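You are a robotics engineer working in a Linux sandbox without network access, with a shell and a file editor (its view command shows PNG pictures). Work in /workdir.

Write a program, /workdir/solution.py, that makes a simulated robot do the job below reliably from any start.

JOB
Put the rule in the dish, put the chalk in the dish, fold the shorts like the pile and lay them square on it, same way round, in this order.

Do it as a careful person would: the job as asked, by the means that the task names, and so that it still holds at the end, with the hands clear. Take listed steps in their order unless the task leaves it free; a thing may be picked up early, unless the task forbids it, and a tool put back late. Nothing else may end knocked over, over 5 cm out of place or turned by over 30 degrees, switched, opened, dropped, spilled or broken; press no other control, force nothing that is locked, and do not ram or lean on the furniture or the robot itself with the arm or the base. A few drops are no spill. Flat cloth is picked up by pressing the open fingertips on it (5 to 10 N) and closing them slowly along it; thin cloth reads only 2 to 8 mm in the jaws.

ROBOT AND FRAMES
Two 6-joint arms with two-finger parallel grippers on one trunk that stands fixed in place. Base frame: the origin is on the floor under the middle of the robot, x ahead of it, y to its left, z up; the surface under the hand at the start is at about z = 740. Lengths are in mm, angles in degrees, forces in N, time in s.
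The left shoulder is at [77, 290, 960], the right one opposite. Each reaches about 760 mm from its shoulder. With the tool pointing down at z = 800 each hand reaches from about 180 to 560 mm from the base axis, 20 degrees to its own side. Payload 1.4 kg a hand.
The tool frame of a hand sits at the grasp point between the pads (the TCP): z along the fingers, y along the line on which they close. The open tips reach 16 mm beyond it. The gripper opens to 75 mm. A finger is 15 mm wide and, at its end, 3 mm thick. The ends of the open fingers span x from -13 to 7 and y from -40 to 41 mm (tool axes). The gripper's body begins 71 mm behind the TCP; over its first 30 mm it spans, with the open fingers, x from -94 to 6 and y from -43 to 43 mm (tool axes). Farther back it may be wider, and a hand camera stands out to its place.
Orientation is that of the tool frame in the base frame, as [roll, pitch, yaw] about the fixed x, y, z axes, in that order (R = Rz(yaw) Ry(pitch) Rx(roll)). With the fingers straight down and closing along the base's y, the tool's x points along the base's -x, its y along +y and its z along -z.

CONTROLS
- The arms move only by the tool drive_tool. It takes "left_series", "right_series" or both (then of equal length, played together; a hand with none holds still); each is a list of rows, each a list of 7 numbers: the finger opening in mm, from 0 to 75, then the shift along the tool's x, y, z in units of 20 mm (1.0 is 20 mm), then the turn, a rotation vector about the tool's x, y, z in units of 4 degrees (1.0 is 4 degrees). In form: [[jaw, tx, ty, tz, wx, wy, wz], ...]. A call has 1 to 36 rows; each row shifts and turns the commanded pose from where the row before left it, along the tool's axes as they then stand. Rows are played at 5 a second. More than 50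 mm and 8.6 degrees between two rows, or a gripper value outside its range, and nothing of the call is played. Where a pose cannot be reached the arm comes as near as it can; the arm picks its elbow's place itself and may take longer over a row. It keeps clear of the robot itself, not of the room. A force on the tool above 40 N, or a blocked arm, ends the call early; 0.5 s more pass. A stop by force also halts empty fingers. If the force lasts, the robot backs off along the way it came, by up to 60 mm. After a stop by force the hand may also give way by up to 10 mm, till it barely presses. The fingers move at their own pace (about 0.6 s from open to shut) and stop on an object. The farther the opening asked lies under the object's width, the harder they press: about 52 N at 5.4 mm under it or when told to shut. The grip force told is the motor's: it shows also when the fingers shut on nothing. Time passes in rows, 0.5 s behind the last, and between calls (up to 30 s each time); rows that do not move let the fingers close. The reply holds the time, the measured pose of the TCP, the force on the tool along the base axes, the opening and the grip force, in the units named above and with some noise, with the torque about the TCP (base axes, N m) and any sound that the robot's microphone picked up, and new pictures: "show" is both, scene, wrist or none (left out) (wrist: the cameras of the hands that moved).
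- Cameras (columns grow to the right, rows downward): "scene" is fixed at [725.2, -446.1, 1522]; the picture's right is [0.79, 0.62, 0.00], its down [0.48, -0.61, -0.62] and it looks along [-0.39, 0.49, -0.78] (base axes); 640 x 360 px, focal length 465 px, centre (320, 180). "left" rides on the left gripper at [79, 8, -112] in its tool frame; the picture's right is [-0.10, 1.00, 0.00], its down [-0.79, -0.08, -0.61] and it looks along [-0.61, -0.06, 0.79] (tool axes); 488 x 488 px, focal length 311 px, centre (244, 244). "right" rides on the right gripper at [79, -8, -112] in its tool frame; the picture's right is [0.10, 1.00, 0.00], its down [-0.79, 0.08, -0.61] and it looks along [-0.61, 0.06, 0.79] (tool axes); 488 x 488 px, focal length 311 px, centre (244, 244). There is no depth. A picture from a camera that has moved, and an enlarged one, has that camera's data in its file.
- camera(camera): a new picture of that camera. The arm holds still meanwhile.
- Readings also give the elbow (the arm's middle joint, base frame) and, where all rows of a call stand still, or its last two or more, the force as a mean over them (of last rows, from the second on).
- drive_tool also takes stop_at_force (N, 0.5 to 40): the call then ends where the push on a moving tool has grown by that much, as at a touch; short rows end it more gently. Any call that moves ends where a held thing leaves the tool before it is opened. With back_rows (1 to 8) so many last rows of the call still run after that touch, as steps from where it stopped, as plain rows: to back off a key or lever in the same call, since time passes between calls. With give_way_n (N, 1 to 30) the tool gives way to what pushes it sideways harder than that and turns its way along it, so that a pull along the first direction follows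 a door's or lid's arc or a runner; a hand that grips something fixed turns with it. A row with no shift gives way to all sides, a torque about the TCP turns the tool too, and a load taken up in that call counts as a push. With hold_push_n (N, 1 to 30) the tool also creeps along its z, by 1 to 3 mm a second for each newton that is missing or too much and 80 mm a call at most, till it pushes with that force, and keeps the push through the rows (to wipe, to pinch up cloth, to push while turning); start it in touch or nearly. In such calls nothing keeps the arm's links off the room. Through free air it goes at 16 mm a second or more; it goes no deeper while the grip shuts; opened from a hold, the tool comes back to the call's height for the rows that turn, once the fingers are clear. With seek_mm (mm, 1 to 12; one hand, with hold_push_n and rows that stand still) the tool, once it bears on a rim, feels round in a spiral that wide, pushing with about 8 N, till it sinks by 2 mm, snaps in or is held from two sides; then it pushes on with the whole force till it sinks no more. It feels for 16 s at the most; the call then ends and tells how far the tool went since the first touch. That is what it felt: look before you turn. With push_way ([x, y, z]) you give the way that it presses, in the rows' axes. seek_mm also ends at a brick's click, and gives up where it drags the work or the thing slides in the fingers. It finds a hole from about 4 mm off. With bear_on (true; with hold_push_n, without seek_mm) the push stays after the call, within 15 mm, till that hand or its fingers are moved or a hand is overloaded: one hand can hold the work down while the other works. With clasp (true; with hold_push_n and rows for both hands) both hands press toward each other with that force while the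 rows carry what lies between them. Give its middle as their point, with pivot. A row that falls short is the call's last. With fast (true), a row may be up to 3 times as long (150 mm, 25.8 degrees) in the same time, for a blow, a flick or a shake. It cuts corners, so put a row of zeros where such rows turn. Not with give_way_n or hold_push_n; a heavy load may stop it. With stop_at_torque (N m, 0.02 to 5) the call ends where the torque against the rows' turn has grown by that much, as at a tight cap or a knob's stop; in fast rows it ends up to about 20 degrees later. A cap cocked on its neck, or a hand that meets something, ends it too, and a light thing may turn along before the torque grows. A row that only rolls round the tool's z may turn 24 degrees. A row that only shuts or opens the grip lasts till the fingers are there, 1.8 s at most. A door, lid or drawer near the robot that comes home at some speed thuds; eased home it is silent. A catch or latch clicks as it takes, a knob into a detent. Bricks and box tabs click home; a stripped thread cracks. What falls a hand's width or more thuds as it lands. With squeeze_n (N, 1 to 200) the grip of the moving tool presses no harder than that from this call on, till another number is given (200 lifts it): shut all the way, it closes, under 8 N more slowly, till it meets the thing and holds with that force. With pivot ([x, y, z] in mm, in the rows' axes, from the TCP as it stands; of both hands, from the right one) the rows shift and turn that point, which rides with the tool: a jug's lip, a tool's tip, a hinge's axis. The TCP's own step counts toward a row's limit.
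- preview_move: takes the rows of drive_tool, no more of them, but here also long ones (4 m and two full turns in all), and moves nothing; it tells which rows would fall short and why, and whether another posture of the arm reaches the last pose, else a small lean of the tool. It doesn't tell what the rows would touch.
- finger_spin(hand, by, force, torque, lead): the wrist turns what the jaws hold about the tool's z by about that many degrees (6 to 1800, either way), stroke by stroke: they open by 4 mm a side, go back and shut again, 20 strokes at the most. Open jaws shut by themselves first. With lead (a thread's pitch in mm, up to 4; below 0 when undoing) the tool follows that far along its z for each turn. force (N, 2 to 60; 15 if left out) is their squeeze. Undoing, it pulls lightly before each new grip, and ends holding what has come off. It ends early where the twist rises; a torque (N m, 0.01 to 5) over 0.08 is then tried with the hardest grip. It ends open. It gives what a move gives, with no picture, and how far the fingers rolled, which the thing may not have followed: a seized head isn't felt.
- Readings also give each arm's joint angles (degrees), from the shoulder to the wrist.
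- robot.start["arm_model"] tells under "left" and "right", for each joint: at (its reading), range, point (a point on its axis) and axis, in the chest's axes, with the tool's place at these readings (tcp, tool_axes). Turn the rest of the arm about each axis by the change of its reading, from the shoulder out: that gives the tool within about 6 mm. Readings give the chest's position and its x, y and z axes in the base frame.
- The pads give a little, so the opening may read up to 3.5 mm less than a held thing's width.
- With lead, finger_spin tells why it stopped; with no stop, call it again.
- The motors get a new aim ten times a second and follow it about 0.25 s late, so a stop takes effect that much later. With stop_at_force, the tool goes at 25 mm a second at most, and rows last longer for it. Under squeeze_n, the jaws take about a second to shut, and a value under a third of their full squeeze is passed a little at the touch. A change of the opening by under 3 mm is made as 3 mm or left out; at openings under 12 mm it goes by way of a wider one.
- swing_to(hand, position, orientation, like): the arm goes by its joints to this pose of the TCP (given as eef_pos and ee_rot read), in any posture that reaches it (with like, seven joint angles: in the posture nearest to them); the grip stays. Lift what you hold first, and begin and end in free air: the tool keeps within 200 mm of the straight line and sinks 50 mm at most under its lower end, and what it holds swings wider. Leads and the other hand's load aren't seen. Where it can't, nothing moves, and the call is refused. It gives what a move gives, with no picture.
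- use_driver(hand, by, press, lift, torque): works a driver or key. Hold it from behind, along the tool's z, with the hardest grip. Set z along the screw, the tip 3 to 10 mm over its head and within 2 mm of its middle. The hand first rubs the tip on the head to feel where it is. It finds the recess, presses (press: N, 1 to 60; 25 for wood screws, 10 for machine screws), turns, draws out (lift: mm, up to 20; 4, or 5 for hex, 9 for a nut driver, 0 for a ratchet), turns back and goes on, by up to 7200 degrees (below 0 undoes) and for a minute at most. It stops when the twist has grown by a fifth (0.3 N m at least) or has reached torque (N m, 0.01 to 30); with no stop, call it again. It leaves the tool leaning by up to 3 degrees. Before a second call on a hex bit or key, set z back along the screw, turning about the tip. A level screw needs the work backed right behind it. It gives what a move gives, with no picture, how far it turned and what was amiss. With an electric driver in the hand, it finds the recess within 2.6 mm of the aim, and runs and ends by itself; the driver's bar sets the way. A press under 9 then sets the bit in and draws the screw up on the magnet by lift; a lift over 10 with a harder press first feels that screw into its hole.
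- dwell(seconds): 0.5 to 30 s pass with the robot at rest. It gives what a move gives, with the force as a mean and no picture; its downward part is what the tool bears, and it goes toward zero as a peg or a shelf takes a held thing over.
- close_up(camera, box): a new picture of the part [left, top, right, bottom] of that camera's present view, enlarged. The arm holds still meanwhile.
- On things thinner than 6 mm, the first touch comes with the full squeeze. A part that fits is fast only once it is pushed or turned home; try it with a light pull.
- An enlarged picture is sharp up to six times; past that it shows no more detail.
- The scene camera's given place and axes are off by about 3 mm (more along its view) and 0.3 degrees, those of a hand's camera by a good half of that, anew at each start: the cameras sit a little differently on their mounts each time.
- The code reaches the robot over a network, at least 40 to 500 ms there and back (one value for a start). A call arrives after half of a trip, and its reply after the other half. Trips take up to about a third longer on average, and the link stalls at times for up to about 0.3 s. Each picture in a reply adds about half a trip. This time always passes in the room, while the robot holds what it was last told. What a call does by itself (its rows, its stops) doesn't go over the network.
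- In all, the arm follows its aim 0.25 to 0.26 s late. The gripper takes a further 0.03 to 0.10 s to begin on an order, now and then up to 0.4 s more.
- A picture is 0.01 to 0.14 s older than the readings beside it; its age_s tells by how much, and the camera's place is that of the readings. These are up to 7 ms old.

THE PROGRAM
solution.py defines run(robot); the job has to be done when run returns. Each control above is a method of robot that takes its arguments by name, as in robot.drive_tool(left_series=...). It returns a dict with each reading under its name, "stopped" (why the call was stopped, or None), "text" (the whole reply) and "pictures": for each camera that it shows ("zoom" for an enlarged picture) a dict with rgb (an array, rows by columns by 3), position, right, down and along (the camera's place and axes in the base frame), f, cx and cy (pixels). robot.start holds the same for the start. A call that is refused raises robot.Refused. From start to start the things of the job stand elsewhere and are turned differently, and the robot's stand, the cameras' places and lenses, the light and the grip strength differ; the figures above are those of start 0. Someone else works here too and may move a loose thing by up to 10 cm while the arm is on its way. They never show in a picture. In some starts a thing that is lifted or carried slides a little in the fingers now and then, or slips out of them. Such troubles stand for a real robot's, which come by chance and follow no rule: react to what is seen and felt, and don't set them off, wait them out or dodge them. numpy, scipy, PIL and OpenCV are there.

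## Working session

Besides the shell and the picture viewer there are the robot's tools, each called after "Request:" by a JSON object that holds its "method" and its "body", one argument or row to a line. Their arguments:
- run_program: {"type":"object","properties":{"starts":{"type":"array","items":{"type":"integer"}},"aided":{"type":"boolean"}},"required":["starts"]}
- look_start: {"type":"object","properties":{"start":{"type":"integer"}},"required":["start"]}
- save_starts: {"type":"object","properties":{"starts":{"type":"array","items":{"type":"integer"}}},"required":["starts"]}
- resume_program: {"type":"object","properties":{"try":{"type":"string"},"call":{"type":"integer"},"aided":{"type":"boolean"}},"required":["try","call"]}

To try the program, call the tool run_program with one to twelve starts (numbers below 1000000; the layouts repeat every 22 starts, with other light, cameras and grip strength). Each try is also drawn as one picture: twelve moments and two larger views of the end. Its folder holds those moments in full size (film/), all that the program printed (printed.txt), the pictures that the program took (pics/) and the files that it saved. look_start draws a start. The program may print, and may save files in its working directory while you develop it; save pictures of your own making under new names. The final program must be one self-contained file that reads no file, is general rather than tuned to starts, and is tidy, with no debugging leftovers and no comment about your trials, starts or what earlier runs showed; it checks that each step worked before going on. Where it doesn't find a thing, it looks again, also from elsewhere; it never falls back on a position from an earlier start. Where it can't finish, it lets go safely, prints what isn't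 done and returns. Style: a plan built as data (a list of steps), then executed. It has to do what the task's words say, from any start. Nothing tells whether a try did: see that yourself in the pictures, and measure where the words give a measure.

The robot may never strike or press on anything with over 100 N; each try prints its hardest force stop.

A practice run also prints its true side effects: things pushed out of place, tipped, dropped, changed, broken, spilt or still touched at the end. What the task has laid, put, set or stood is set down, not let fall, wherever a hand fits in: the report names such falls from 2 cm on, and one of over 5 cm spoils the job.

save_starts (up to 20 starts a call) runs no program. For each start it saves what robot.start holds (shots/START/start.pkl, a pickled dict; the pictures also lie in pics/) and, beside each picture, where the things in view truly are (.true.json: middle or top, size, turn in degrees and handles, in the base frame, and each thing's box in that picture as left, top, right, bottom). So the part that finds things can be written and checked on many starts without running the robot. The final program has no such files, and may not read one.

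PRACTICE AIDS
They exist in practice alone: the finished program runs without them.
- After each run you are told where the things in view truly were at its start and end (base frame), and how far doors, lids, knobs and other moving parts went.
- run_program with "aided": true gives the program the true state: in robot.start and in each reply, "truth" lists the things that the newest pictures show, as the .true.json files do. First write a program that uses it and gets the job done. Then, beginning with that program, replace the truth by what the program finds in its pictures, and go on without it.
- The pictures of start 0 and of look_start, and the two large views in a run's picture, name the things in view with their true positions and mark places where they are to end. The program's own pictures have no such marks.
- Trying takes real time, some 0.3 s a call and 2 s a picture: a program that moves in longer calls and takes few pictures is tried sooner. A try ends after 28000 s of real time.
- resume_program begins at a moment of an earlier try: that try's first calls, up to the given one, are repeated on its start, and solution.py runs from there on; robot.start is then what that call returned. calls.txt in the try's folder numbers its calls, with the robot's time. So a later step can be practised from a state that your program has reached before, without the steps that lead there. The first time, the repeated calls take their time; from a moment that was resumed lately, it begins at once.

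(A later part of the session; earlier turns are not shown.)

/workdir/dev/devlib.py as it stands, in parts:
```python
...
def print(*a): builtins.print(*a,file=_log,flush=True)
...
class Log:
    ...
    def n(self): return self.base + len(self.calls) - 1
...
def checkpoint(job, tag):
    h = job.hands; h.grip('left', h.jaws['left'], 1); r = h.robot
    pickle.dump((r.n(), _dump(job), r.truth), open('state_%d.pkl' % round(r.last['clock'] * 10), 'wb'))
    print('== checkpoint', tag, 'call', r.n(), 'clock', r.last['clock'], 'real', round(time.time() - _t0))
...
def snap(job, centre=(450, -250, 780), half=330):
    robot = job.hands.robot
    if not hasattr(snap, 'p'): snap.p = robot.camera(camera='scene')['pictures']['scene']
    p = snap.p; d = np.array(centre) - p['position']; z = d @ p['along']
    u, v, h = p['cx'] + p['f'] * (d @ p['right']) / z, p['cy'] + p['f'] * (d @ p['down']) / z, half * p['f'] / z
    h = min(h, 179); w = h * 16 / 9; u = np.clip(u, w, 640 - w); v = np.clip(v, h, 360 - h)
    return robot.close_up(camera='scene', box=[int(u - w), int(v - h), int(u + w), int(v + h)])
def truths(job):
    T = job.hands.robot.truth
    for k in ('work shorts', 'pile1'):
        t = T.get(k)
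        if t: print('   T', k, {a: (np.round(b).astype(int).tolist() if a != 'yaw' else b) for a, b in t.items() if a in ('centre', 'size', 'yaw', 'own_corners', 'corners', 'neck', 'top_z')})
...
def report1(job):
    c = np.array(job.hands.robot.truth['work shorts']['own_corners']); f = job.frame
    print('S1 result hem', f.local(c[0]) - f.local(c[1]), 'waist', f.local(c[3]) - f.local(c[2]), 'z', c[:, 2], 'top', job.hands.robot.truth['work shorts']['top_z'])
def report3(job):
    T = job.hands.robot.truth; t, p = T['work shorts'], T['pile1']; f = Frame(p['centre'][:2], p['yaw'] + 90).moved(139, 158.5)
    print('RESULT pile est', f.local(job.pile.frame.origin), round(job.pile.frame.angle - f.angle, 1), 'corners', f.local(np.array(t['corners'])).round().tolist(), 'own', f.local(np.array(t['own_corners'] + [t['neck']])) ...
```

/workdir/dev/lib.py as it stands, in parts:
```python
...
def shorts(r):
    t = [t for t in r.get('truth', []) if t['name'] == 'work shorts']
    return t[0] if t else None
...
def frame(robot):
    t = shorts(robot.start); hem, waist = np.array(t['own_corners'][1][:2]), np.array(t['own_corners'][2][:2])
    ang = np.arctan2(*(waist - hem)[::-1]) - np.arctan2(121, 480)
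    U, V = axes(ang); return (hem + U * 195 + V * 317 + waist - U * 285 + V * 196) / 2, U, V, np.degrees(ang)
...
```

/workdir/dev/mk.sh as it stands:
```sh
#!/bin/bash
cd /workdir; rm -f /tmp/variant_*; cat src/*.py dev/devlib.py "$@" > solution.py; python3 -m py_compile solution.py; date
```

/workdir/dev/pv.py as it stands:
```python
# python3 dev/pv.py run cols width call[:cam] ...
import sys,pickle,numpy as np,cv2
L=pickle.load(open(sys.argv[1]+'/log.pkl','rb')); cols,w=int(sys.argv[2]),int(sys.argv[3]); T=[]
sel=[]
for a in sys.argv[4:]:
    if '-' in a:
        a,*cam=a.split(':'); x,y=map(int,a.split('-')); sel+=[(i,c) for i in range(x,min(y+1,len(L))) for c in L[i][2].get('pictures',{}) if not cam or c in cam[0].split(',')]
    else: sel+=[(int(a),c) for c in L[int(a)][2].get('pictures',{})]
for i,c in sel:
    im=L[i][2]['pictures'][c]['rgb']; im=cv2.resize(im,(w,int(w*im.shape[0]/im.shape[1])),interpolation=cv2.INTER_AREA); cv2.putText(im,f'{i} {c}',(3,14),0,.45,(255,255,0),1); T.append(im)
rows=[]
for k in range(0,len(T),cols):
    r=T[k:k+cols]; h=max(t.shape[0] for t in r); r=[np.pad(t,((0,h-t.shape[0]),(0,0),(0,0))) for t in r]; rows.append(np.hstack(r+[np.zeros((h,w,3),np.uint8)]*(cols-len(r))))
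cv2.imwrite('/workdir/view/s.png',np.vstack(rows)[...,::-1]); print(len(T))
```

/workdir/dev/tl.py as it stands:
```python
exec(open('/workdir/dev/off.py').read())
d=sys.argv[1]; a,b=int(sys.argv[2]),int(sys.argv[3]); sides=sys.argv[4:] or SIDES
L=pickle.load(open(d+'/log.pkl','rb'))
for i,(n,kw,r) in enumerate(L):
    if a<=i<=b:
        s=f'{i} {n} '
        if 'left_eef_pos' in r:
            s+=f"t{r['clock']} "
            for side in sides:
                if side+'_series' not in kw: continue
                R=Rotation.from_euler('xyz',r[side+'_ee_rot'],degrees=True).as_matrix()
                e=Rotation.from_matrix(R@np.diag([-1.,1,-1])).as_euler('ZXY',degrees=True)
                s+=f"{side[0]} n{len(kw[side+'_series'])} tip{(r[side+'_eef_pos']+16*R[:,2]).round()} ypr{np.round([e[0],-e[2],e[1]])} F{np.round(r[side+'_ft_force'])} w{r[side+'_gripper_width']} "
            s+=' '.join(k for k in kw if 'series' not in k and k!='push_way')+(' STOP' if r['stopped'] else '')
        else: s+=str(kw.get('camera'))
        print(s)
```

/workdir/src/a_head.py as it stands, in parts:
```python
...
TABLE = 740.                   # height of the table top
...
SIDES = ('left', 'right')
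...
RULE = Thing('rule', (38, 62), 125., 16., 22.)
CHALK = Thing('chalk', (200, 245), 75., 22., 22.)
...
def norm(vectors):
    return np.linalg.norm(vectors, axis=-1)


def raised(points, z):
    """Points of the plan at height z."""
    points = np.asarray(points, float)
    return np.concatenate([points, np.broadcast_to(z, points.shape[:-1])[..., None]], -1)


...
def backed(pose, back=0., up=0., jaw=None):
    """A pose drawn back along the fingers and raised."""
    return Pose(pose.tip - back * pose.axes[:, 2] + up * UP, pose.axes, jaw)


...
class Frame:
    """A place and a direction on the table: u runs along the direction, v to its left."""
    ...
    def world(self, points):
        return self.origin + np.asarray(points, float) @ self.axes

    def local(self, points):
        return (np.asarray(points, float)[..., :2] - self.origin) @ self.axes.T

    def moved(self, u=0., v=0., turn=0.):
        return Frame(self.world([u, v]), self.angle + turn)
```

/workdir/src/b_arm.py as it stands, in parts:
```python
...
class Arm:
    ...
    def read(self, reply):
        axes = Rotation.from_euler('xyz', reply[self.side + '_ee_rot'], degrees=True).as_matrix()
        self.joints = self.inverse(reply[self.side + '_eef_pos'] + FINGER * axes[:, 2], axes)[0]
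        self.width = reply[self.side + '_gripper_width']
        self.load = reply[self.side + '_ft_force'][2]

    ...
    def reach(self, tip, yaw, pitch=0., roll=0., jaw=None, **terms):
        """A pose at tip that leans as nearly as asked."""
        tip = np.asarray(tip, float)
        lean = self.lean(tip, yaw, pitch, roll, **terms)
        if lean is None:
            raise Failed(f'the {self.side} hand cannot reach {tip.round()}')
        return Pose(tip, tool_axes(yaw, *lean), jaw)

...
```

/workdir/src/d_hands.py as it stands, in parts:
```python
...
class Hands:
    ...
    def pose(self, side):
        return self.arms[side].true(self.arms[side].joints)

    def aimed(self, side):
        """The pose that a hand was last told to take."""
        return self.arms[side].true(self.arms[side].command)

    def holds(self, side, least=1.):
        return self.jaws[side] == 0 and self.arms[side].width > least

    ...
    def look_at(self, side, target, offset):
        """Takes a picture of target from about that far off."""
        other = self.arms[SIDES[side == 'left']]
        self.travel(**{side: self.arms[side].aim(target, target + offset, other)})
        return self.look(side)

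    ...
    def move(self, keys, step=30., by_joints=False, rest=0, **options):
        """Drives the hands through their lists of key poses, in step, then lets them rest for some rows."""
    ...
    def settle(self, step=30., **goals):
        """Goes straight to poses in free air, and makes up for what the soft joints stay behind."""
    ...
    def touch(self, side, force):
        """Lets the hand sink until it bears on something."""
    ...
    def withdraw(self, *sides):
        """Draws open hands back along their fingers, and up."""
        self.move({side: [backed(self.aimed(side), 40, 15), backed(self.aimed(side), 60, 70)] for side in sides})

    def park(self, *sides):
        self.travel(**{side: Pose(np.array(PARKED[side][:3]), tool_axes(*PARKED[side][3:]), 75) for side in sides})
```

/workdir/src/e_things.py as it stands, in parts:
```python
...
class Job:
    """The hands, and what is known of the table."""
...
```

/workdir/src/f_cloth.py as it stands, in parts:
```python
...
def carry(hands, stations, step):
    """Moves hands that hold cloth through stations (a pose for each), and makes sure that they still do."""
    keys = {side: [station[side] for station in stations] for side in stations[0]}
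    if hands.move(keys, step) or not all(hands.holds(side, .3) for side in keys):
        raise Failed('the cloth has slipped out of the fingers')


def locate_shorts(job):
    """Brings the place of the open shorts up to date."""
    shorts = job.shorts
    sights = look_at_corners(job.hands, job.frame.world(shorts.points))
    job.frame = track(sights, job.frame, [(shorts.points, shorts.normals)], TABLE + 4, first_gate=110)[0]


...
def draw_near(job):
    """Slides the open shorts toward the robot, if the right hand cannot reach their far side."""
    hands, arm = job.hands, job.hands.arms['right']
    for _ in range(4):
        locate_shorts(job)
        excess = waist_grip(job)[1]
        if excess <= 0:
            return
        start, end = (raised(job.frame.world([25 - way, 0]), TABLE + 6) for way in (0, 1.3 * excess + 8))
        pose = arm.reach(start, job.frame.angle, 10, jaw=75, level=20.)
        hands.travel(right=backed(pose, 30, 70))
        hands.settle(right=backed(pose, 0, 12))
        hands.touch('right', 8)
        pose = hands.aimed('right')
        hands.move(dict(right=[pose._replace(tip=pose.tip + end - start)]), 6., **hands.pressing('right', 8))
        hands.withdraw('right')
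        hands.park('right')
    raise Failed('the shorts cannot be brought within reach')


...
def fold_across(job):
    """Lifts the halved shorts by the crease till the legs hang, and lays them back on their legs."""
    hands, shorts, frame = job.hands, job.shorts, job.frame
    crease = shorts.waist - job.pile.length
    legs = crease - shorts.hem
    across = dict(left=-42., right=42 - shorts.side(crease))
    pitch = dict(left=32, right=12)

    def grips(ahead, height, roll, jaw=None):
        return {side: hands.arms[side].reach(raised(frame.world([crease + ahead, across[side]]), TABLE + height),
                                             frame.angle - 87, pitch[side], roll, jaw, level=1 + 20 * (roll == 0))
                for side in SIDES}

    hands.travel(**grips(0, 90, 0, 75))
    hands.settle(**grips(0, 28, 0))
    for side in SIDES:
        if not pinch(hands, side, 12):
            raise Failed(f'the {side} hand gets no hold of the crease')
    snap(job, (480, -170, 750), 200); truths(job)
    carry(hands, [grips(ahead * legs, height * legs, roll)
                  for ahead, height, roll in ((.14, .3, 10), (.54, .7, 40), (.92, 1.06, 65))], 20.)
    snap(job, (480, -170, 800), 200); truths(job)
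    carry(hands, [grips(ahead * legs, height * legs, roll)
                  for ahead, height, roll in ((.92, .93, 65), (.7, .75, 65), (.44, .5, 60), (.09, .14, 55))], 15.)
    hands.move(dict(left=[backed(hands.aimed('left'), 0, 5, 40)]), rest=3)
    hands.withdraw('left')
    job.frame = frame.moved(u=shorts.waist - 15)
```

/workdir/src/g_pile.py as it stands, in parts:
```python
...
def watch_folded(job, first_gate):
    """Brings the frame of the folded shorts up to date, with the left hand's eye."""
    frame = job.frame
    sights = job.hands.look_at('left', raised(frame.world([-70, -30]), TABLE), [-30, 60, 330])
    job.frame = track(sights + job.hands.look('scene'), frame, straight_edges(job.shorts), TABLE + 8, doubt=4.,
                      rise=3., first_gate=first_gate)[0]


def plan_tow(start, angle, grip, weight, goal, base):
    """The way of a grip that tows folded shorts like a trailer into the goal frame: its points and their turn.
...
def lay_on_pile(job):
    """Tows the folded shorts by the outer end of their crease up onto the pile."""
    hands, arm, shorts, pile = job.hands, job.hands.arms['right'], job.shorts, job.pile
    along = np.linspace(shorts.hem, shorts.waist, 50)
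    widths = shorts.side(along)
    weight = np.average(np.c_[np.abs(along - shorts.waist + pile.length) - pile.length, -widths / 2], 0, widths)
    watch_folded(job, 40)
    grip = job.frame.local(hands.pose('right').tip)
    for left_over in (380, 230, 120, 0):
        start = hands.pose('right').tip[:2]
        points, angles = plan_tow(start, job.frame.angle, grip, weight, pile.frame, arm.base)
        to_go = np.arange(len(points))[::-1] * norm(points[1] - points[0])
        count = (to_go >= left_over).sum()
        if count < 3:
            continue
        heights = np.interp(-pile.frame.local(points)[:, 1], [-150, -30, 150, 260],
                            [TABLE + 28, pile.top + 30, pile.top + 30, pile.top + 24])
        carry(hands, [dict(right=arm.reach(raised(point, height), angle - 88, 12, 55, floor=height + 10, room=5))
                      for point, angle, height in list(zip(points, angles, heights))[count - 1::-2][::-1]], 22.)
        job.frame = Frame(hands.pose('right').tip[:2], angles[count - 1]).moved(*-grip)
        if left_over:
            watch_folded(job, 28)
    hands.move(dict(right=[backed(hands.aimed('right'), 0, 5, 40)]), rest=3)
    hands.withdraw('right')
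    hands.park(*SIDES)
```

```bash
cd /workdir; tail -n 50 runs/035_*/my.txt | cut -c1-300
```

```text
==> runs/035_start15/my.txt <==
{'bulge': 0.4, 'left': (-3, -6, 0), 'right': (9, -12, 0), 'rr': 30, 'h': 26}
survey F(419.9 -256.2 -5.0) None
== checkpoint survey call 49 clock 102.8 real 69
   track 51 F(419.9 -256.2 -5.0) -> F(419.9 -255.2 -4.8) sd [0.8 0.5 0.2] z 744.0 truth [[-188, 318], [-191, -317], [289, -200], [290, 193], [290, -2]]
   track 59 F(419.9 -255.2 -4.8) -> F(413.1 -250.3 -5.1) sd [2.1 1.7 0.4] z 743.6 truth [[-150, 316], [-178, -319], [288, -195], [292, 195], [290, 3]]
   track 70 F(450.0 -35.0 -5.1) -> F(449.1 -21.1 -3.1) sd [1.1 1.3 0.3] z 744.0 truth [[-151, -136], [-187, -318], [292, -196], [280, -101], [289, 0]]
S1 result hem [18.3 14. ] waist [-10.5   8.4] z [767. 743. 744. 766.] top 768.0
S1 F(449.1 -21.1 -3.1) None
== checkpoint S1 call 86 clock 167.8 real 326
   track 96 F(449.1 -21.1 -3.1) -> F(453.6 -22.6 -3.8) sd [0.7 0.4 0.1] z 745.0 truth [[-171, -303], [-189, -318], [290, -196], [279, -187], [288, 0]]
halved [-187.5 -315.3] [300.   -0.8] [np.float64(-7.5601637662841945), np.float64(-5.828952413549022), np.float64(-2.478703595452055)]
halved F(453.6 -22.6 -3.8) None
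== checkpoint halved call 97 clock 191.7 real 342
   track 109 F(560.0 -640.0 -0.0) -> F(564.4 -640.6 -0.3) sd [1.4 0.7 0.2] z 756.7 truth [[-303, 325], [-322, 312], [164, 404], [154, 413], [174, 599]]
pile F(453.6 -22.6 -3.8) (F(564.4 -640.6 -0.3), np.float64(273.99446296895024), np.float64(764.7108662989634))
== checkpoint pile call 110 clock 206.0 real 355
   T work shorts {'centre': [495, -175, 747], 'corners': [[280, -333, 743], [706, -247, 744], [715, -52, 753], [299, -52, 742]], 'top_z': 781, 'own_corners': [[302, -313, 772], [280, -333, 743], [706, -247, 744], [697, -239, 766]], 'neck': [715, -52, 753]}
   T pile1 {'centre': [430, -796, 764], 'size': [317, 278, 16], 'yaw': -89.0}
   T work shorts {'centre': [644, -185, 843], 'corners': [[652, -336, 759], [715, -53, 745], [617, -53, 938], [596, -312, 948]], 'top_z': 955, 'own_corners': [[613, -324, 779], [652, -336, 759], [713, -249, 742], [713, -243, 760]], 'neck': [715, -53, 745]}
   T pile1 {'centre': [430, -796, 764], 'size': [317, 278, 16], 'yaw': -89.0}
   T work shorts {'centre': [556, -182, 753], 'corners': [[617, -353, 744], [718, -53, 748], [452, -43, 768], [443, -308, 780]], 'top_z': 787, 'own_corners': [[596, -330, 741], [617, -353, 744], [710, -249, 744], [706, -241, 766]], 'neck': [718, -53, 748]}
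   T pile1 {'centre': [430, -796, 764], 'size': [317, 278, 16], 'yaw': -89.0}
S2 F(725.6 -40.6 -3.8) (F(564.4 -640.6 -0.3), np.float64(273.99446296895024), np.float64(764.7108662989634))
== checkpoint S2 call 129 clock 249.4 real 549
   track 132 F(725.6 -40.6 -3.8) -> F(719.9 -51.4 -2.4) sd [1.3 1.2 0.6] z 751.4 truth [[-112, -284], [-90, -306], [-2, -198], [-6, -190], [-2, -2]]
   track 136 F(533.8 -241.9 43.2) -> F(545.0 -234.4 43.5) sd [1.  1.4 0.5] z 749.0 truth [[-116, -278], [-94, -303], [-2, -192], [-8, -185], [-3, 3]]
   track 140 F(548.1 -391.1 36.9) -> F(563.9 -392.2 35.7) sd [1.2 2.2 0.6] z 748.5 truth [[-99, -268], [-77, -294], [2, -190], [-2, -183], [1, 6]]
   track 144 F(577.8 -504.3 20.8) -> F(597.4 -514.6 18.6) sd [1.9 3.1 1. ] z 748.0 truth [[-97, -259], [-73, -284], [-5, -186], [-4, -182], [0, 8]]
RESULT pile est [-2.  -5.5] -1.3 corners [[-264.0, -259.0], [-55.0, -275.0], [-1.0, 28.0], [-271.0, 13.0]] own [[-71.0, -248.0], [-55.0, -275.0], [13.0, -166.0], [4.0, -163.0], [-1.0, 28.0]] top 802.0
S3 F(569.5 -632.4 -0.3) (F(564.4 -640.6 -0.3), np.float64(273.99446296895024), np.float64(764.7108662989634))
== checkpoint S3 call 154 clock 295.4 real 721

==> runs/035_start3/my.txt <==
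{'bulge': 0.4, 'left': (-3, -6, 0), 'right': (9, -12, 0), 'rr': 30, 'h': 26}
survey F(365.9 -310.0 -5.2) None
== checkpoint survey call 49 clock 98.8 real 68
   track 51 F(365.9 -310.0 -5.2) -> F(364.6 -309.4 -5.1) sd [0.8 0.5 0.2] z 744.1 truth [[-185, 321], [-184, -313], [295, -194], [294, 199], [295, 5]]
   track 59 F(364.6 -309.4 -5.1) -> F(357.5 -303.1 -5.2) sd [1.8 1.5 0.4] z 743.7 truth [[-145, 317], [-174, -318], [296, -191], [295, 201], [295, 8]]
   track 70 F(450.0 -35.0 -5.2) -> F(448.6 -20.2 -2.0) sd [1.2 1.5 0.3] z 744.1 truth [[-155, -133], [-181, -315], [297, -193], [284, -110], [296, -1]]
S1 result hem [22.   0.8] waist [-9.1  3.7] z [764. 742. 744. 767.] top 768.0
S1 F(448.6 -20.2 -2.0) None
== checkpoint S1 call 87 clock 168.3 real 331
   track 97 F(448.6 -20.2 -2.0) -> F(451.1 -20.5 -1.8) sd [0.7 0.4 0.2] z 745.8 truth [[-162, -313], [-184, -314], [294, -194], [285, -190], [293, -1]]
halved [-188.6 -316.9] [299.9  -6.2] [np.float64(-14.446573484084677), np.float64(-12.442753107182147), np.float64(-7.754744508118791)]
halved F(451.1 -20.5 -1.8) None
== checkpoint halved call 98 clock 189.8 real 348
   track 110 F(532.2 -648.4 4.0) -> F(533.5 -649.0 4.0) sd [1.7 0.7 0.2] z 758.2 truth [[-232, 338], [-254, 339], [234, 410], [226, 414], [253, 602]]
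pile F(451.1 -20.5 -1.8) (F(533.5 -649.0 4.0), np.float64(272.6021525489165), np.float64(766.1891973944571))
== checkpoint pile call 111 clock 205.4 real 365
   T work shorts {'centre': [506, -171, 747], 'corners': [[297, -334, 743], [719, -234, 744], [723, -41, 754], [301, -52, 742]], 'top_z': 781, 'own_corners': [[322, -331, 766], [297, -334, 743], [719, -234, 744], [712, -230, 767]], 'neck': [723, -41, 754]}
   T pile1 {'centre': [414, -811, 764], 'size': [317, 278, 16], 'yaw': -84.0}
   T work shorts {'centre': [661, -175, 846], 'corners': [[670, -319, 785], [739, -40, 745], [633, -49, 934], [619, -305, 958]], 'top_z': 961, 'own_corners': [[638, -327, 784], [671, -318, 758], [717, -232, 742], [717, -231, 757]], 'neck': [739, -40, 745]}
   T pile1 {'centre': [414, -811, 764], 'size': [317, 278, 16], 'yaw': -84.0}
   T work shorts {'centre': [573, -172, 753], 'corners': [[623, -336, 743], [726, -37, 756], [474, -41, 751], [462, -312, 759]], 'top_z': 785, 'own_corners': [[623, -336, 743], [651, -309, 742], [720, -229, 744], [715, -225, 767]], 'neck': [726, -37, 756]}
   T pile1 {'centre': [414, -811, 764], 'size': [317, 278, 16], 'yaw': -84.0}
S2 F(724.7 -29.3 -1.8) (F(533.5 -649.0 4.0), np.float64(272.6021525489165), np.float64(766.1891973944571))
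== checkpoint S2 call 130 clock 249.4 real 574
   track 133 F(724.7 -29.3 -1.8) -> F(716.2 -38.6 2.0) sd [1.6 1.3 0.5] z 747.0 truth [[-104, -294], [-75, -268], [-3, -190], [-8, -186], [10, 1]]
   track 137 F(504.6 -274.7 49.5) -> F(508.9 -272.2 49.2) sd [1.2 2.  0.8] z 748.2 truth [[-112, -302], [-80, -279], [5, -189], [-3, -186], [5, 3]]
   track 141 F(520.8 -401.8 41.9) -> F(537.3 -402.6 41.3) sd [2.5 3.6 1.3] z 749.0 truth [[-112, -293], [-81, -274], [0, -187], [-7, -185], [8, 4]]
   track 145 F(547.0 -515.6 24.8) -> F(562.8 -527.2 24.0) sd [3.1 4.2 1.4] z 748.3 truth [[-110, -281], [-78, -285], [-5, -178], [-6, -180], [9, 12]]
RESULT pile est [-4.7 -6.6] -1.0 corners [[-272.0, -251.0], [-64.0, -284.0], [2.0, 25.0], [-255.0, 11.0]] own [[-82.0, -278.0], [-64.0, -284.0], [12.0, -166.0], [2.0, -171.0], [2.0, 25.0]] top 804.0
S3 F(538.3 -642.3 4.0) (F(533.5 -649.0 4.0), np.float64(272.6021525489165), np.float64(766.1891973944571))
== checkpoint S3 call 155 clock 302.2 real 766

==> runs/035_start33/my.txt <==
{'bulge': 0.4, 'left': (-3, -6, 0), 'right': (9, -12, 0), 'rr': -30, 'h': 26}
survey F(361.9 -313.9 -5.4) None
== checkpoint survey call 49 clock 86.2 real 60
   track 51 F(361.9 -313.9 -5.4) -> F(360.7 -313.0 -5.2) sd [0.8 0.5 0.2] z 744.1 truth [[-182, 325], [-180, -310], [299, -189], [297, 204], [299, 9]]
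   track 59 F(360.7 -313.0 -5.2) -> F(354.2 -305.2 -5.7) sd [1.8 1.5 0.4] z 743.7 truth [[-147, 319], [-167, -315], [298, -184], [297, 206], [297, 14]]
   track 70 F(450.0 -35.0 -5.7) -> F(448.9 -21.1 -3.4) sd [1.5 2.1 0.4] z 744.2 truth [[-150, -127], [-179, -309], [299, -187], [275, -86], [298, -4]]
S1 result hem [19.5 -7.9] waist [-10.5  -8.6] z [767. 742. 744. 768.] top 768.0
S1 F(448.9 -21.1 -3.4) None
== checkpoint S1 call 87 clock 149.7 real 320
   track 97 F(448.9 -21.1 -3.4) -> F(450.3 -24.1 -3.3) sd [0.8 0.5 0.2] z 745.2 truth [[-163, -312], [-182, -304], [297, -186], [286, -195], [296, -2]]
halved [-186.7 -320. ] [301.6 -10. ] [np.float64(-13.632934641801675), np.float64(-11.695272835549364), np.float64(-10.855741735763514)]
halved F(450.3 -24.1 -3.3) None
== checkpoint halved call 98 clock 168.4 real 335
   track 110 F(494.5 -656.7 5.5) -> F(492.4 -657.8 5.6) sd [1.4 0.8 0.2] z 761.2 truth [[-189, 352], [-207, 363], [284, 405], [272, 398], [312, 587]]
pile F(450.3 -24.1 -3.3) (F(492.4 -657.8 5.6), np.float64(271.79212159027134), np.float64(769.2018295628375))
== checkpoint pile call 111 clock 181.8 real 346
   T work shorts {'centre': [506, -171, 747], 'corners': [[708, -247, 758], [726, -51, 750], [317, -37, 742], [290, -320, 742]], 'top_z': 780, 'own_corners': [[317, -326, 770], [290, -320, 742], [718, -236, 744], [707, -244, 768]], 'neck': [725, -53, 760]}
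   T pile1 {'centre': [383, -818, 764], 'size': [317, 278, 16], 'yaw': -83.0}
   T work shorts {'centre': [661, -179, 850], 'corners': [[669, -330, 764], [735, -55, 749], [629, -54, 948], [611, -312, 950]], 'top_z': 960, 'own_corners': [[633, -338, 787], [669, -330, 764], [718, -236, 741], [719, -251, 752]], 'neck': [735, -55, 749]}
   T pile1 {'centre': [383, -818, 764], 'size': [317, 278, 16], 'yaw': -83.0}
   T work shorts {'centre': [570, -176, 751], 'corners': [[638, -342, 752], [732, -52, 747], [463, -45, 768], [451, -307, 778]], 'top_z': 785, 'own_corners': [[616, -343, 741], [638, -342, 752], [718, -236, 743], [715, -248, 763]], 'neck': [732, -55, 756]}
   T pile1 {'centre': [383, -818, 764], 'size': [317, 278, 16], 'yaw': -83.0}
S2 F(724.7 -39.8 -3.3) (F(492.4 -657.8 5.6), np.float64(271.79212159027134), np.float64(769.2018295628375))
== checkpoint S2 call 130 clock 223.3 real 523
   track 133 F(724.7 -39.8 -3.3) -> F(727.8 -57.5 -4.4) sd [1.5 1.4 0.7] z 748.8 truth [[-90, -293], [-68, -290], [4, -179], [2, -191], [4, 3]]
   track 137 F(530.5 -254.9 33.2) -> F(555.2 -257.8 32.3) sd [1.5 1.8 0.7] z 749.8 truth [[-97, -297], [-74, -297], [8, -184], [2, -195], [8, -3]]
   track 141 F(519.5 -414.9 30.1) -> F(528.4 -419.1 31.1) sd [1.3 2.6 0.7] z 748.3 truth [[-85, -286], [-62, -287], [12, -180], [7, -192], [11, 2]]
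   track 145 F(521.6 -523.2 19.8) -> F(541.9 -542.3 19.7) sd [3.2 3.9 1.4] z 748.2 truth [[-97, -270], [-74, -279], [2, -177], [-1, -192], [17, 3]]
RESULT pile est [ -9.9 -12.9] -1.4 corners [[-259.0, -272.0], [-51.0, -306.0], [37.0, -17.0], [-225.0, -4.0]] own [[-65.0, -293.0], [-51.0, -306.0], [23.0, -199.0], [22.0, -217.0], [38.0, -23.0]] top 804.0
S3 F(508.5 -650.6 5.6) (F(492.4 -657.8 5.6), np.float64(271.79212159027134), np.float64(769.2018295628375))
== checkpoint S3 call 155 clock 271.6 real 706

==> runs/035_start46/my.txt <==
{'bulge': 0.4, 'left': (-3, -6, 0), 'right': (9, -12, 0), 'rr': -30, 'h': 26}
survey F(415.9 -258.4 -5.1) None
== checkpoint survey call 49 clock 101.0 real 72
   track 51 F(415.9 -258.4 -5.1) -> F(415.7 -257.7 -5.0) sd [0.8 0.5 0.2] z 744.0 truth [[-185, 320], [-186, -315], [294, -196], [293, 197], [294, 2]]
   track 59 F(415.7 -257.7 -5.0) -> F(410.0 -251.6 -5.1) sd [2.1 1.6 0.4] z 743.7 truth [[-145, 314], [-176, -319], [292, -192], [292, 199], [293, 6]]
   track 70 F(450.0 -35.0 -5.1) -> F(441.3 -27.1 -3.2) sd [1.3 1.9 0.4] z 744.0 truth [[-144, -132], [-184, -314], [293, -196], [287, -89], [295, 4]]
S1 result hem [31.3 -4.2] waist [-2.5  8.9] z [765. 743. 744. 761.] top 767.0
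S1 F(441.3 -27.1 -3.2) None
== checkpoint S1 call 86 clock 171.1 real 346
   track 96 F(441.3 -27.1 -3.2) -> F(444.1 -27.1 -4.4) sd [0.7 0.4 0.2] z 744.2 truth [[-154, -317], [-185, -313], [294, -196], [291, -187], [294, 0]]
halved [-186.1 -320.1] [306.2  -1.1] [np.float64(-11.427667396080896), np.float64(-10.314284187655685), np.float64(-4.346776486998263)]
halved F(444.1 -27.1 -4.4) None
== checkpoint halved call 97 clock 195.9 real 373
   track 109 F(591.0 -585.1 5.4) -> F(589.6 -586.2 5.6) sd [1.2 0.7 0.2] z 762.0 truth [[-297, 286], [-327, 295], [165, 327], [164, 336], [199, 519]]
pile F(444.1 -27.1 -4.4) (F(589.6 -586.2 5.6), np.float64(273.8459194219028), np.float64(770.0268056557093))
== checkpoint pile call 110 clock 212.7 real 390
   T work shorts {'centre': [493, -181, 747], 'corners': [[697, -262, 744], [717, -68, 753], [302, -48, 742], [279, -329, 743]], 'top_z': 785, 'own_corners': [[311, -336, 764], [279, -329, 743], [697, -262, 744], [697, -253, 761]], 'neck': [717, -68, 753]}
   T pile1 {'centre': [474, -753, 764], 'size': [317, 278, 16], 'yaw': -83.0}
   T work shorts {'centre': [641, -192, 847], 'corners': [[648, -333, 768], [726, -70, 743], [618, -62, 934], [596, -328, 943]], 'top_z': 962, 'own_corners': [[610, -335, 796], [648, -333, 768], [697, -263, 742], [702, -256, 756]], 'neck': [726, -70, 743]}
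   T pile1 {'centre': [474, -753, 764], 'size': [317, 278, 16], 'yaw': -83.0}
   T work shorts {'centre': [551, -186, 753], 'corners': [[612, -338, 744], [724, -69, 749], [453, -49, 756], [435, -320, 770]], 'top_z': 789, 'own_corners': [[584, -342, 741], [612, -338, 744], [696, -263, 744], [700, -256, 760]], 'neck': [724, -69, 749]}
   T pile1 {'centre': [474, -753, 764], 'size': [317, 278, 16], 'yaw': -83.0}
S2 F(718.2 -48.4 -4.4) (F(589.6 -586.2 5.6), np.float64(273.8459194219028), np.float64(770.0268056557093))
== checkpoint S2 call 129 clock 258.9 real 594
   track 132 F(718.2 -48.4 -4.4) -> F(724.6 -70.7 -7.1) sd [1.9 1.8 0.9] z 751.3 truth [[-106, -287], [-79, -279], [-5, -194], [-1, -187], [-1, 2]]
   track 136 F(538.8 -197.0 41.9) -> F(573.9 -198.0 39.3) sd [1.6 1.7 0.7] z 750.8 truth [[-131, -302], [-104, -303], [-5, -194], [-5, -188], [-2, 1]]
   track 140 F(545.5 -324.2 41.5) -> F(577.9 -327.5 39.0) sd [1.2 2.4 0.6] z 750.5 truth [[-129, -261], [-91, -291], [-3, -191], [-4, -186], [-1, 4]]
   track 144 F(583.2 -444.1 26.7) -> F(623.7 -468.5 21.3) sd [2.2 3.5 1.1] z 749.0 truth [[-95, -210], [-79, -276], [-5, -183], [-1, -179], [4, 11]]
RESULT pile est [-3.8 -6.1] -1.4 corners [[-263.0, -263.0], [-67.0, -281.0], [10.0, 12.0], [-262.0, 2.0]] own [[-89.0, -213.0], [-67.0, -281.0], [14.0, -180.0], [9.0, -179.0], [10.0, 12.0]] top 807.0
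S3 F(594.6 -577.3 5.6) (F(589.6 -586.2 5.6), np.float64(273.8459194219028), np.float64(770.0268056557093))
== checkpoint S3 call 154 clock 308.0 real 758
```

```bash
cd /workdir && for s in 15 3 33 46; do python3 dev/pv.py runs/035_start$s 4 480 111-156:zoom >/dev/null; cp view/s.png view/a$s.png; done; python3 -c "
import cv2,numpy as np
S=(15,3,33,46)
cv2.imwrite('view/s.png',np.vstack([cv2.imread(f'view/a{s}.png') for s in S]))"; python3 dev/tl.py runs/035_start15 110 156 | cut -c1-200
```

```text
110 drive_tool t206.0 l n1 tip[ 284.  296. 1001.] ypr[ 3. 11. -1.] F[1. 0. 0.] w75.0 
111 drive_tool t211.1 l n22 tip[454. -58. 834.] ypr[-87.  33.  -4.] F[-7.  5. -0.] w75.0 r n22 tip[ 444. -263.  832.] ypr[-85.  12.  -0.] F[ 6.  2. -0.] w75.0 
112 drive_tool t213.1 l n6 tip[455. -63. 774.] ypr[-88.  33.  -3.] F[-3.  3.  0.] w75.0 r n6 tip[ 447. -264.  773.] ypr[-87.  12.   1.] F[0. 0. 1.] w75.0 
113 drive_tool t214.7 l n4 tip[459. -65. 772.] ypr[-88.  33.  -3.] F[-6.  4.  2.] w75.0 r n4 tip[ 447. -263.  771.] ypr[-87.  12.   0.] F[-5. -1.  1.] w75.0 
114 drive_tool t216.0 l n3 tip[457. -65. 758.] ypr[-88.  33.  -4.] F[1. 0. 2.] w75.0 hold_push_n
115 drive_tool t217.3 l n3 tip[458. -68. 749.] ypr[-88.  34.  -3.] F[ 0.  4. 10.] w75.0 hold_push_n
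116 drive_tool t218.6 l n3 tip[458. -70. 749.] ypr[-88.  35.  -3.] F[-2.  3. 13.] w75.0 hold_push_n
117 drive_tool t225.1 l n5 tip[465. -81. 748.] ypr[-89.  38.  -2.] F[-4.  4. 12.] w10.9 squeeze_n hold_push_n
118 drive_tool t226.4 r n3 tip[ 448. -263.  758.] ypr[-87.  12.   0.] F[ 0. -1.  2.] w75.0 hold_push_n
119 drive_tool t227.8 r n3 tip[ 448. -263.  746.] ypr[-87.  12.   0.] F[ 0. -1.  4.] w75.0 hold_push_n
120 drive_tool t229.1 r n3 tip[ 448. -263.  743.] ypr[-87.  12.   0.] F[-2. -1. 14.] w75.0 hold_push_n
121 drive_tool t235.7 r n5 tip[ 451. -262.  744.] ypr[-87.  12.   1.] F[-3. -1. 16.] w12.5 squeeze_n hold_push_n
122 close_up scene
123 drive_tool t240.1 l n16 tip[638. -79. 925.] ypr[-85.  39.  60.] F[-6.  4. -0.] w8.2 r n16 tip[ 622. -272.  941.] ypr[-84.  17.  63.] F[-5.  0.  1.] w9.3 
124 close_up scene
125 drive_tool t244.9 l n18 tip[478. -75. 757.] ypr[-86.  39.  53.] F[ 0. -1.  4.] w8.2 r n18 tip[ 469. -264.  769.] ypr[-85.  16.  56.] F[-0. -0.  3.] w9.3 
126 drive_tool t246.4 l n4 tip[479. -74. 760.] ypr[-86.  39.  53.] F[ 1. -3. -4.] w40.3 
127 drive_tool t248.1 l n5 tip[438. -40. 857.] ypr[-85.  39.  53.] F[ 2. -2. -2.] w40.3 
128 close_up scene
129 drive_tool t249.4 l n1 tip[436. -38. 854.] ypr[-86.  38.  53.] F[ 2. -2. -2.] w40.3 
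130 drive_tool t252.0 l n9 tip[578. -32. 894.] ypr[-145.  -26.   28.] F[-6.  4. -0.] w75.0 
131 camera left
132 camera scene
133 drive_tool t257.4 r n20 tip[ 512. -574.  782.] ypr[-37.  21.  52.] F[-4.  5.  1.] w9.2 
134 drive_tool t259.6 l n7 tip[ 439. -226.  883.] ypr[-166.  -26.   32.] F[-4.  6.  1.] w75.0 
135 camera left
136 camera scene
137 drive_tool t263.6 r n12 tip[ 490. -720.  798.] ypr[-43.  30.  51.] F[ 2. -3. -1.] w9.2 
138 drive_tool t265.0 l n3 tip[ 420. -275.  907.] ypr[-165.  -25.   45.] F[ 3. -6.  0.] w75.0 
139 camera left
140 camera scene
141 drive_tool t267.8 r n7 tip[ 431. -807.  800.] ypr[-58.  31.  51.] F[-0.  5. -2.] w9.2 
142 drive_tool t269.3 l n3 tip[ 403. -295.  985.] ypr[-175.  -31.   49.] F[ 0. -1. -1.] w75.0 
143 camera left
144 camera scene
145 drive_tool t274.1 r n15 tip[ 324. -865.  795.] ypr[-80.  24.  52.] F[ 3. -8. -3.] w9.2 
146 drive_tool t275.6 r n4 tip[ 321. -871.  800.] ypr[-80.  26.  51.] F[  3. -10.  -2.] w40.1 
147 drive_tool t277.5 r n5 tip[ 276. -858.  904.] ypr[-79.  28.  51.] F[ 0. -1. -2.] w40.1 
148 drive_tool t283.4 l n26 tip[288. 296. 983.] ypr[ 2. 12. -1.] F[ 3. -1.  1.] w75.0 r n26 tip[ 270. -605.  979.] ypr[-47.  15.  -1.] F[ 2. -4.  1.] w75.0 
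149 close_up scene
150 drive_tool t287.5 r n15 tip[ 352. -736. 1022.] ypr[ 52. -17. -24.] F[-6.  4. -2.] w75.0 
151 camera right
152 drive_tool t294.2 r n28 tip[ 452. -674.  968.] ypr[-134.   11.   24.] F[ 0. -1.  1.] w75.0 
153 camera right
154 drive_tool t295.4 l n1 tip[286. 293. 983.] ypr[ 3. 12. -2.] F[-2.  0. -2.] w75.0 
```

View /workdir/view/s.png

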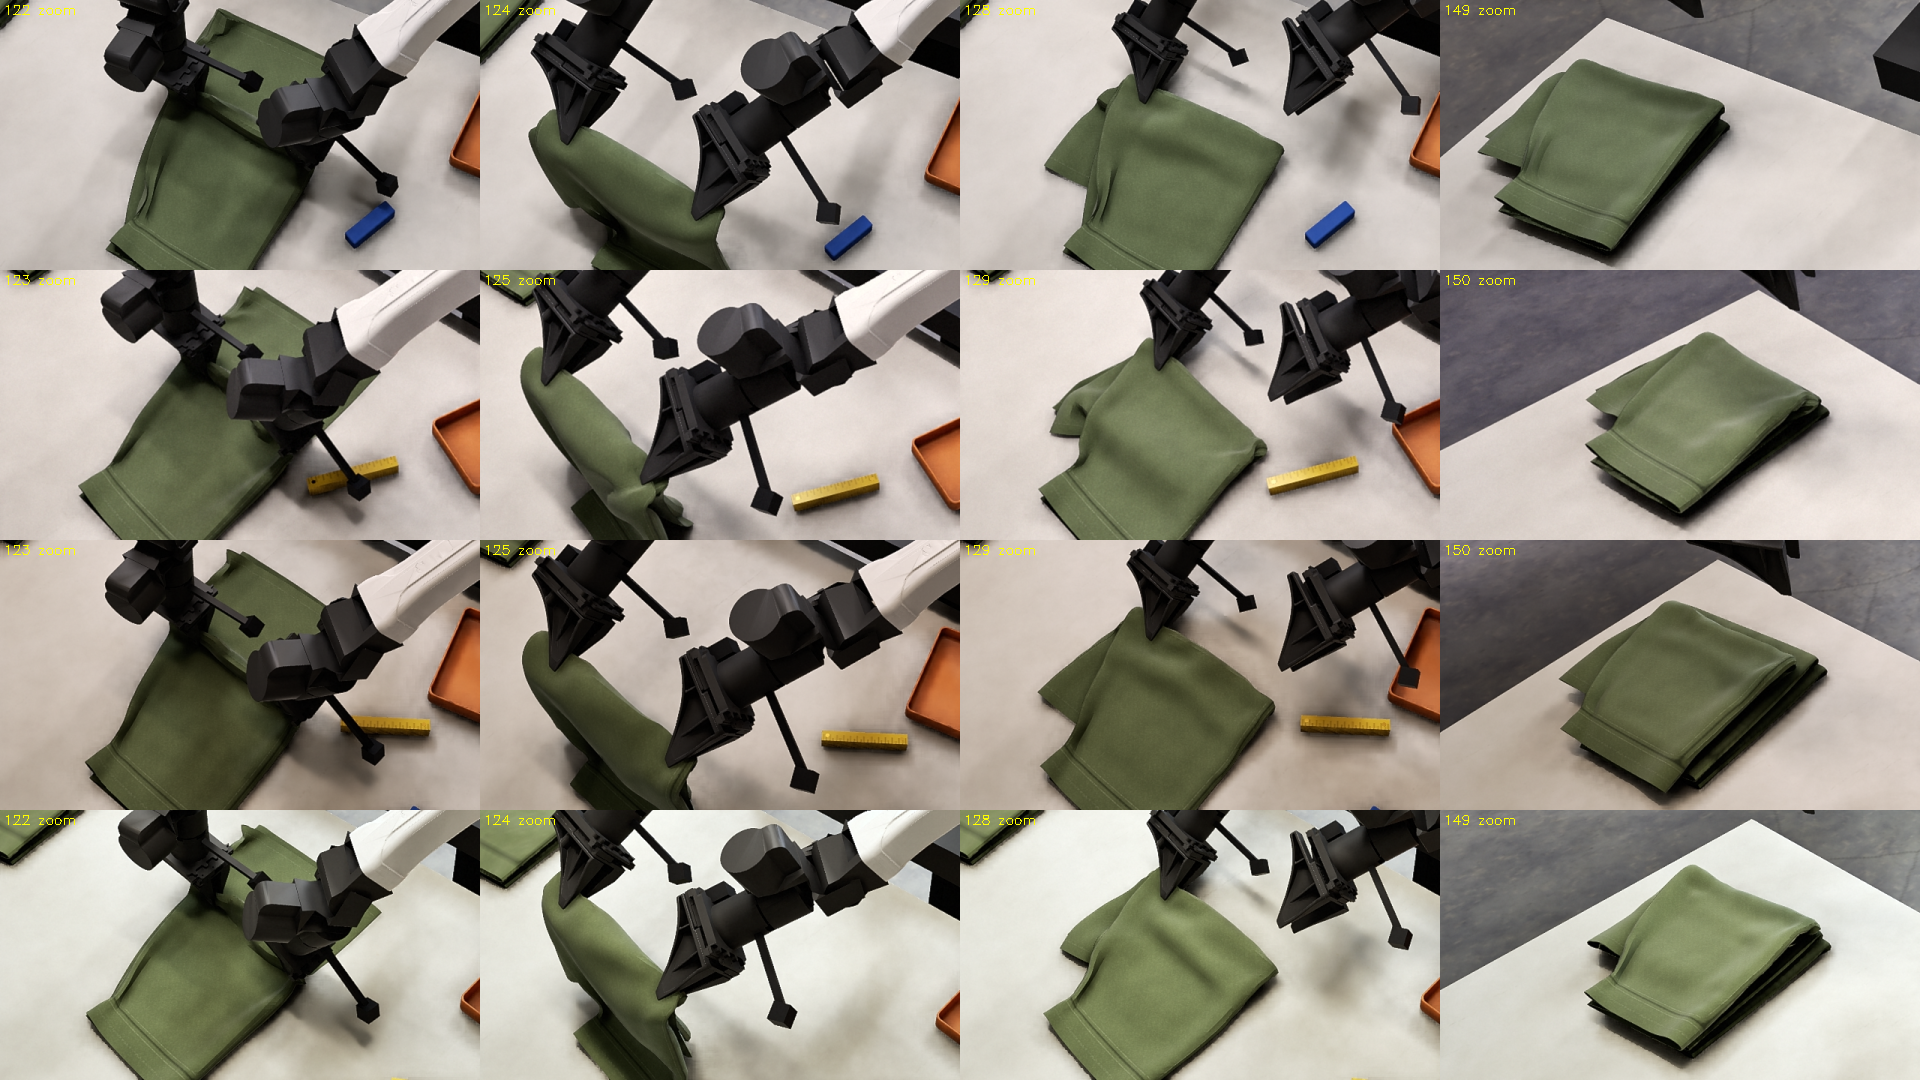

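```bash
cd /workdir && cat > src/h_plan.py <<'E'
# ---------------------------------------------------------------- the plan

Step = namedtuple('Step', 'words action arguments', defaults=[()])

PLAN = [
    Step('look the table over', survey),
    Step('put the rule in the dish', put_in_dish, (RULE, True)),
    Step('put the chalk in the dish', put_in_dish, (CHALK, False)),
    Step('bring the shorts within reach', draw_near),
    Step('fold the shorts lengthwise', fold_lengthwise),
    Step('check that fold', locate_halved),
    Step('measure the pile', measure_pile),
    Step('fold the shorts across', fold_across),
    Step('lay the shorts on the pile', lay_on_pile),
]


def let_go(hands):
    """Sets down whatever is held, and takes the hands away."""
    for side in SIDES:
        try:
            if hands.holds(side):
                hands.touch(side, 4)
                hands.grip(side, min(hands.arms[side].width + 25, 75))
            if hands.pose(side).tip[2] < TABLE + 120:
                hands.withdraw(side)
        except (Failed, hands.robot.Refused) as trouble:
            print(f'The {side} hand is not clear: {trouble}')


def run(robot):
    job = Job(robot)
    for index, step in enumerate(PLAN):
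        try:
            step.action(job, *step.arguments)
        except (Failed, robot.Refused) as trouble:
            print(f'Stopped, because {trouble}. Not done: ' + '; '.join(step.words for step in PLAN[index:]) + '.')
            let_go(job.hands)
            return
    print('The job is done.')
E
python3 - <<'E'
p='/workdir/src/f_cloth.py'; s=open(p).read()
s=s.replace("crease = shorts.waist - job.pile.length\n","crease = shorts.waist - job.pile.length - 6\n")
s=s.replace("across = dict(left=-42., right=42 - shorts.side(crease))","across = dict(left=-40., right=30 - shorts.side(crease))")
s=s.replace("""    hands, arm = job.hands, job.hands.arms['right']
    for _ in range(4):
        locate_shorts(job)""","""    hands, arm = job.hands, job.hands.arms['right']
    hands.park('left')
    for _ in range(4):
        locate_shorts(job)""")
open(p,'w').write(s)
p='/workdir/src/g_pile.py'; s=open(p).read()
a=s.index("    watch_folded(job, 40)"); b=s.index("    hands.move(dict(right=[backed(hands.aimed('right'), 0, 5, 40)])")
s=s[:a]+'''    for leg in range(20):
        watch_folded(job, 25 if leg else 40)
        start = hands.pose('right').tip[:2]
        grip = job.frame.local(start)
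        points, angles = plan_tow(start, job.frame.angle, grip, weight, pile.frame, arm.base)
        pace = norm(points[1] - points[0])
        count = len(points) if pace * len(points) < 55 else int(min(65 / pace, len(points) / 2))
        print('   tow', hands.robot.n(), 'grip', grip, 'weight', weight, 'to go', round(pace * len(points)), 'angle', round(angles[count - 1], 1), 'end', round(angles[-1] - pile.frame.angle, 1))
        heights = np.interp(-pile.frame.local(points)[:, 1], [-150, -30, 150, 260],
                            [TABLE + 28, pile.top + 30, pile.top + 30, pile.top + 24])
        stations = [dict(right=arm.reach(raised(point, height), angle - 88, 12, 55, floor=height + 10, room=5))
                    for point, angle, height in list(zip(points, angles, heights))[count - 1::-int(20 / pace) - 1][::-1]]
        carry(hands, stations, 22.)
        if count == len(points):
            hands.settle(**stations[-1])
        job.frame = Frame(hands.pose('right').tip[:2], angles[count - 1]).moved(*-grip)
        if count == len(points):
            break
    watch_folded(job, 25)
'''+s[b:]
open(p,'w').write(s)
E
cat > dev/e17.py <<'E'
TUNE = dict(bulge=.4, left=(-6, -5, 0), right=(12, -10, 0), rr=-30, h=26)
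def body(job):
    for k in range(getattr(job, 'done', 0), min(len(PLAN), STOP)):
        step = PLAN[k]; step.action(job, *step.arguments); job.done = k + 1; name = step.action.__name__
        if name in ('fold_lengthwise', 'fold_across'): snap(job, (480, -170, 750), 200)
        if name == 'fold_lengthwise': report1(job)
        if name == 'fold_across': truths(job)
        if name == 'lay_on_pile':
            snap(job, (*job.pile.frame.world([-130, -150]), 780), 200)
            for off in ([-130, 30, 380], [60, 200, 300]): job.hands.look_at('right', raised(job.pile.frame.world([-130, -150]), 780), off)
            report3(job)
        print(name, job.frame, job.pile and job.pile[:3]); checkpoint(job, name)
STOP = 99
E
dev/mk.sh dev/e17.py
```

```text
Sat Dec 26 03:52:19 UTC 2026
```

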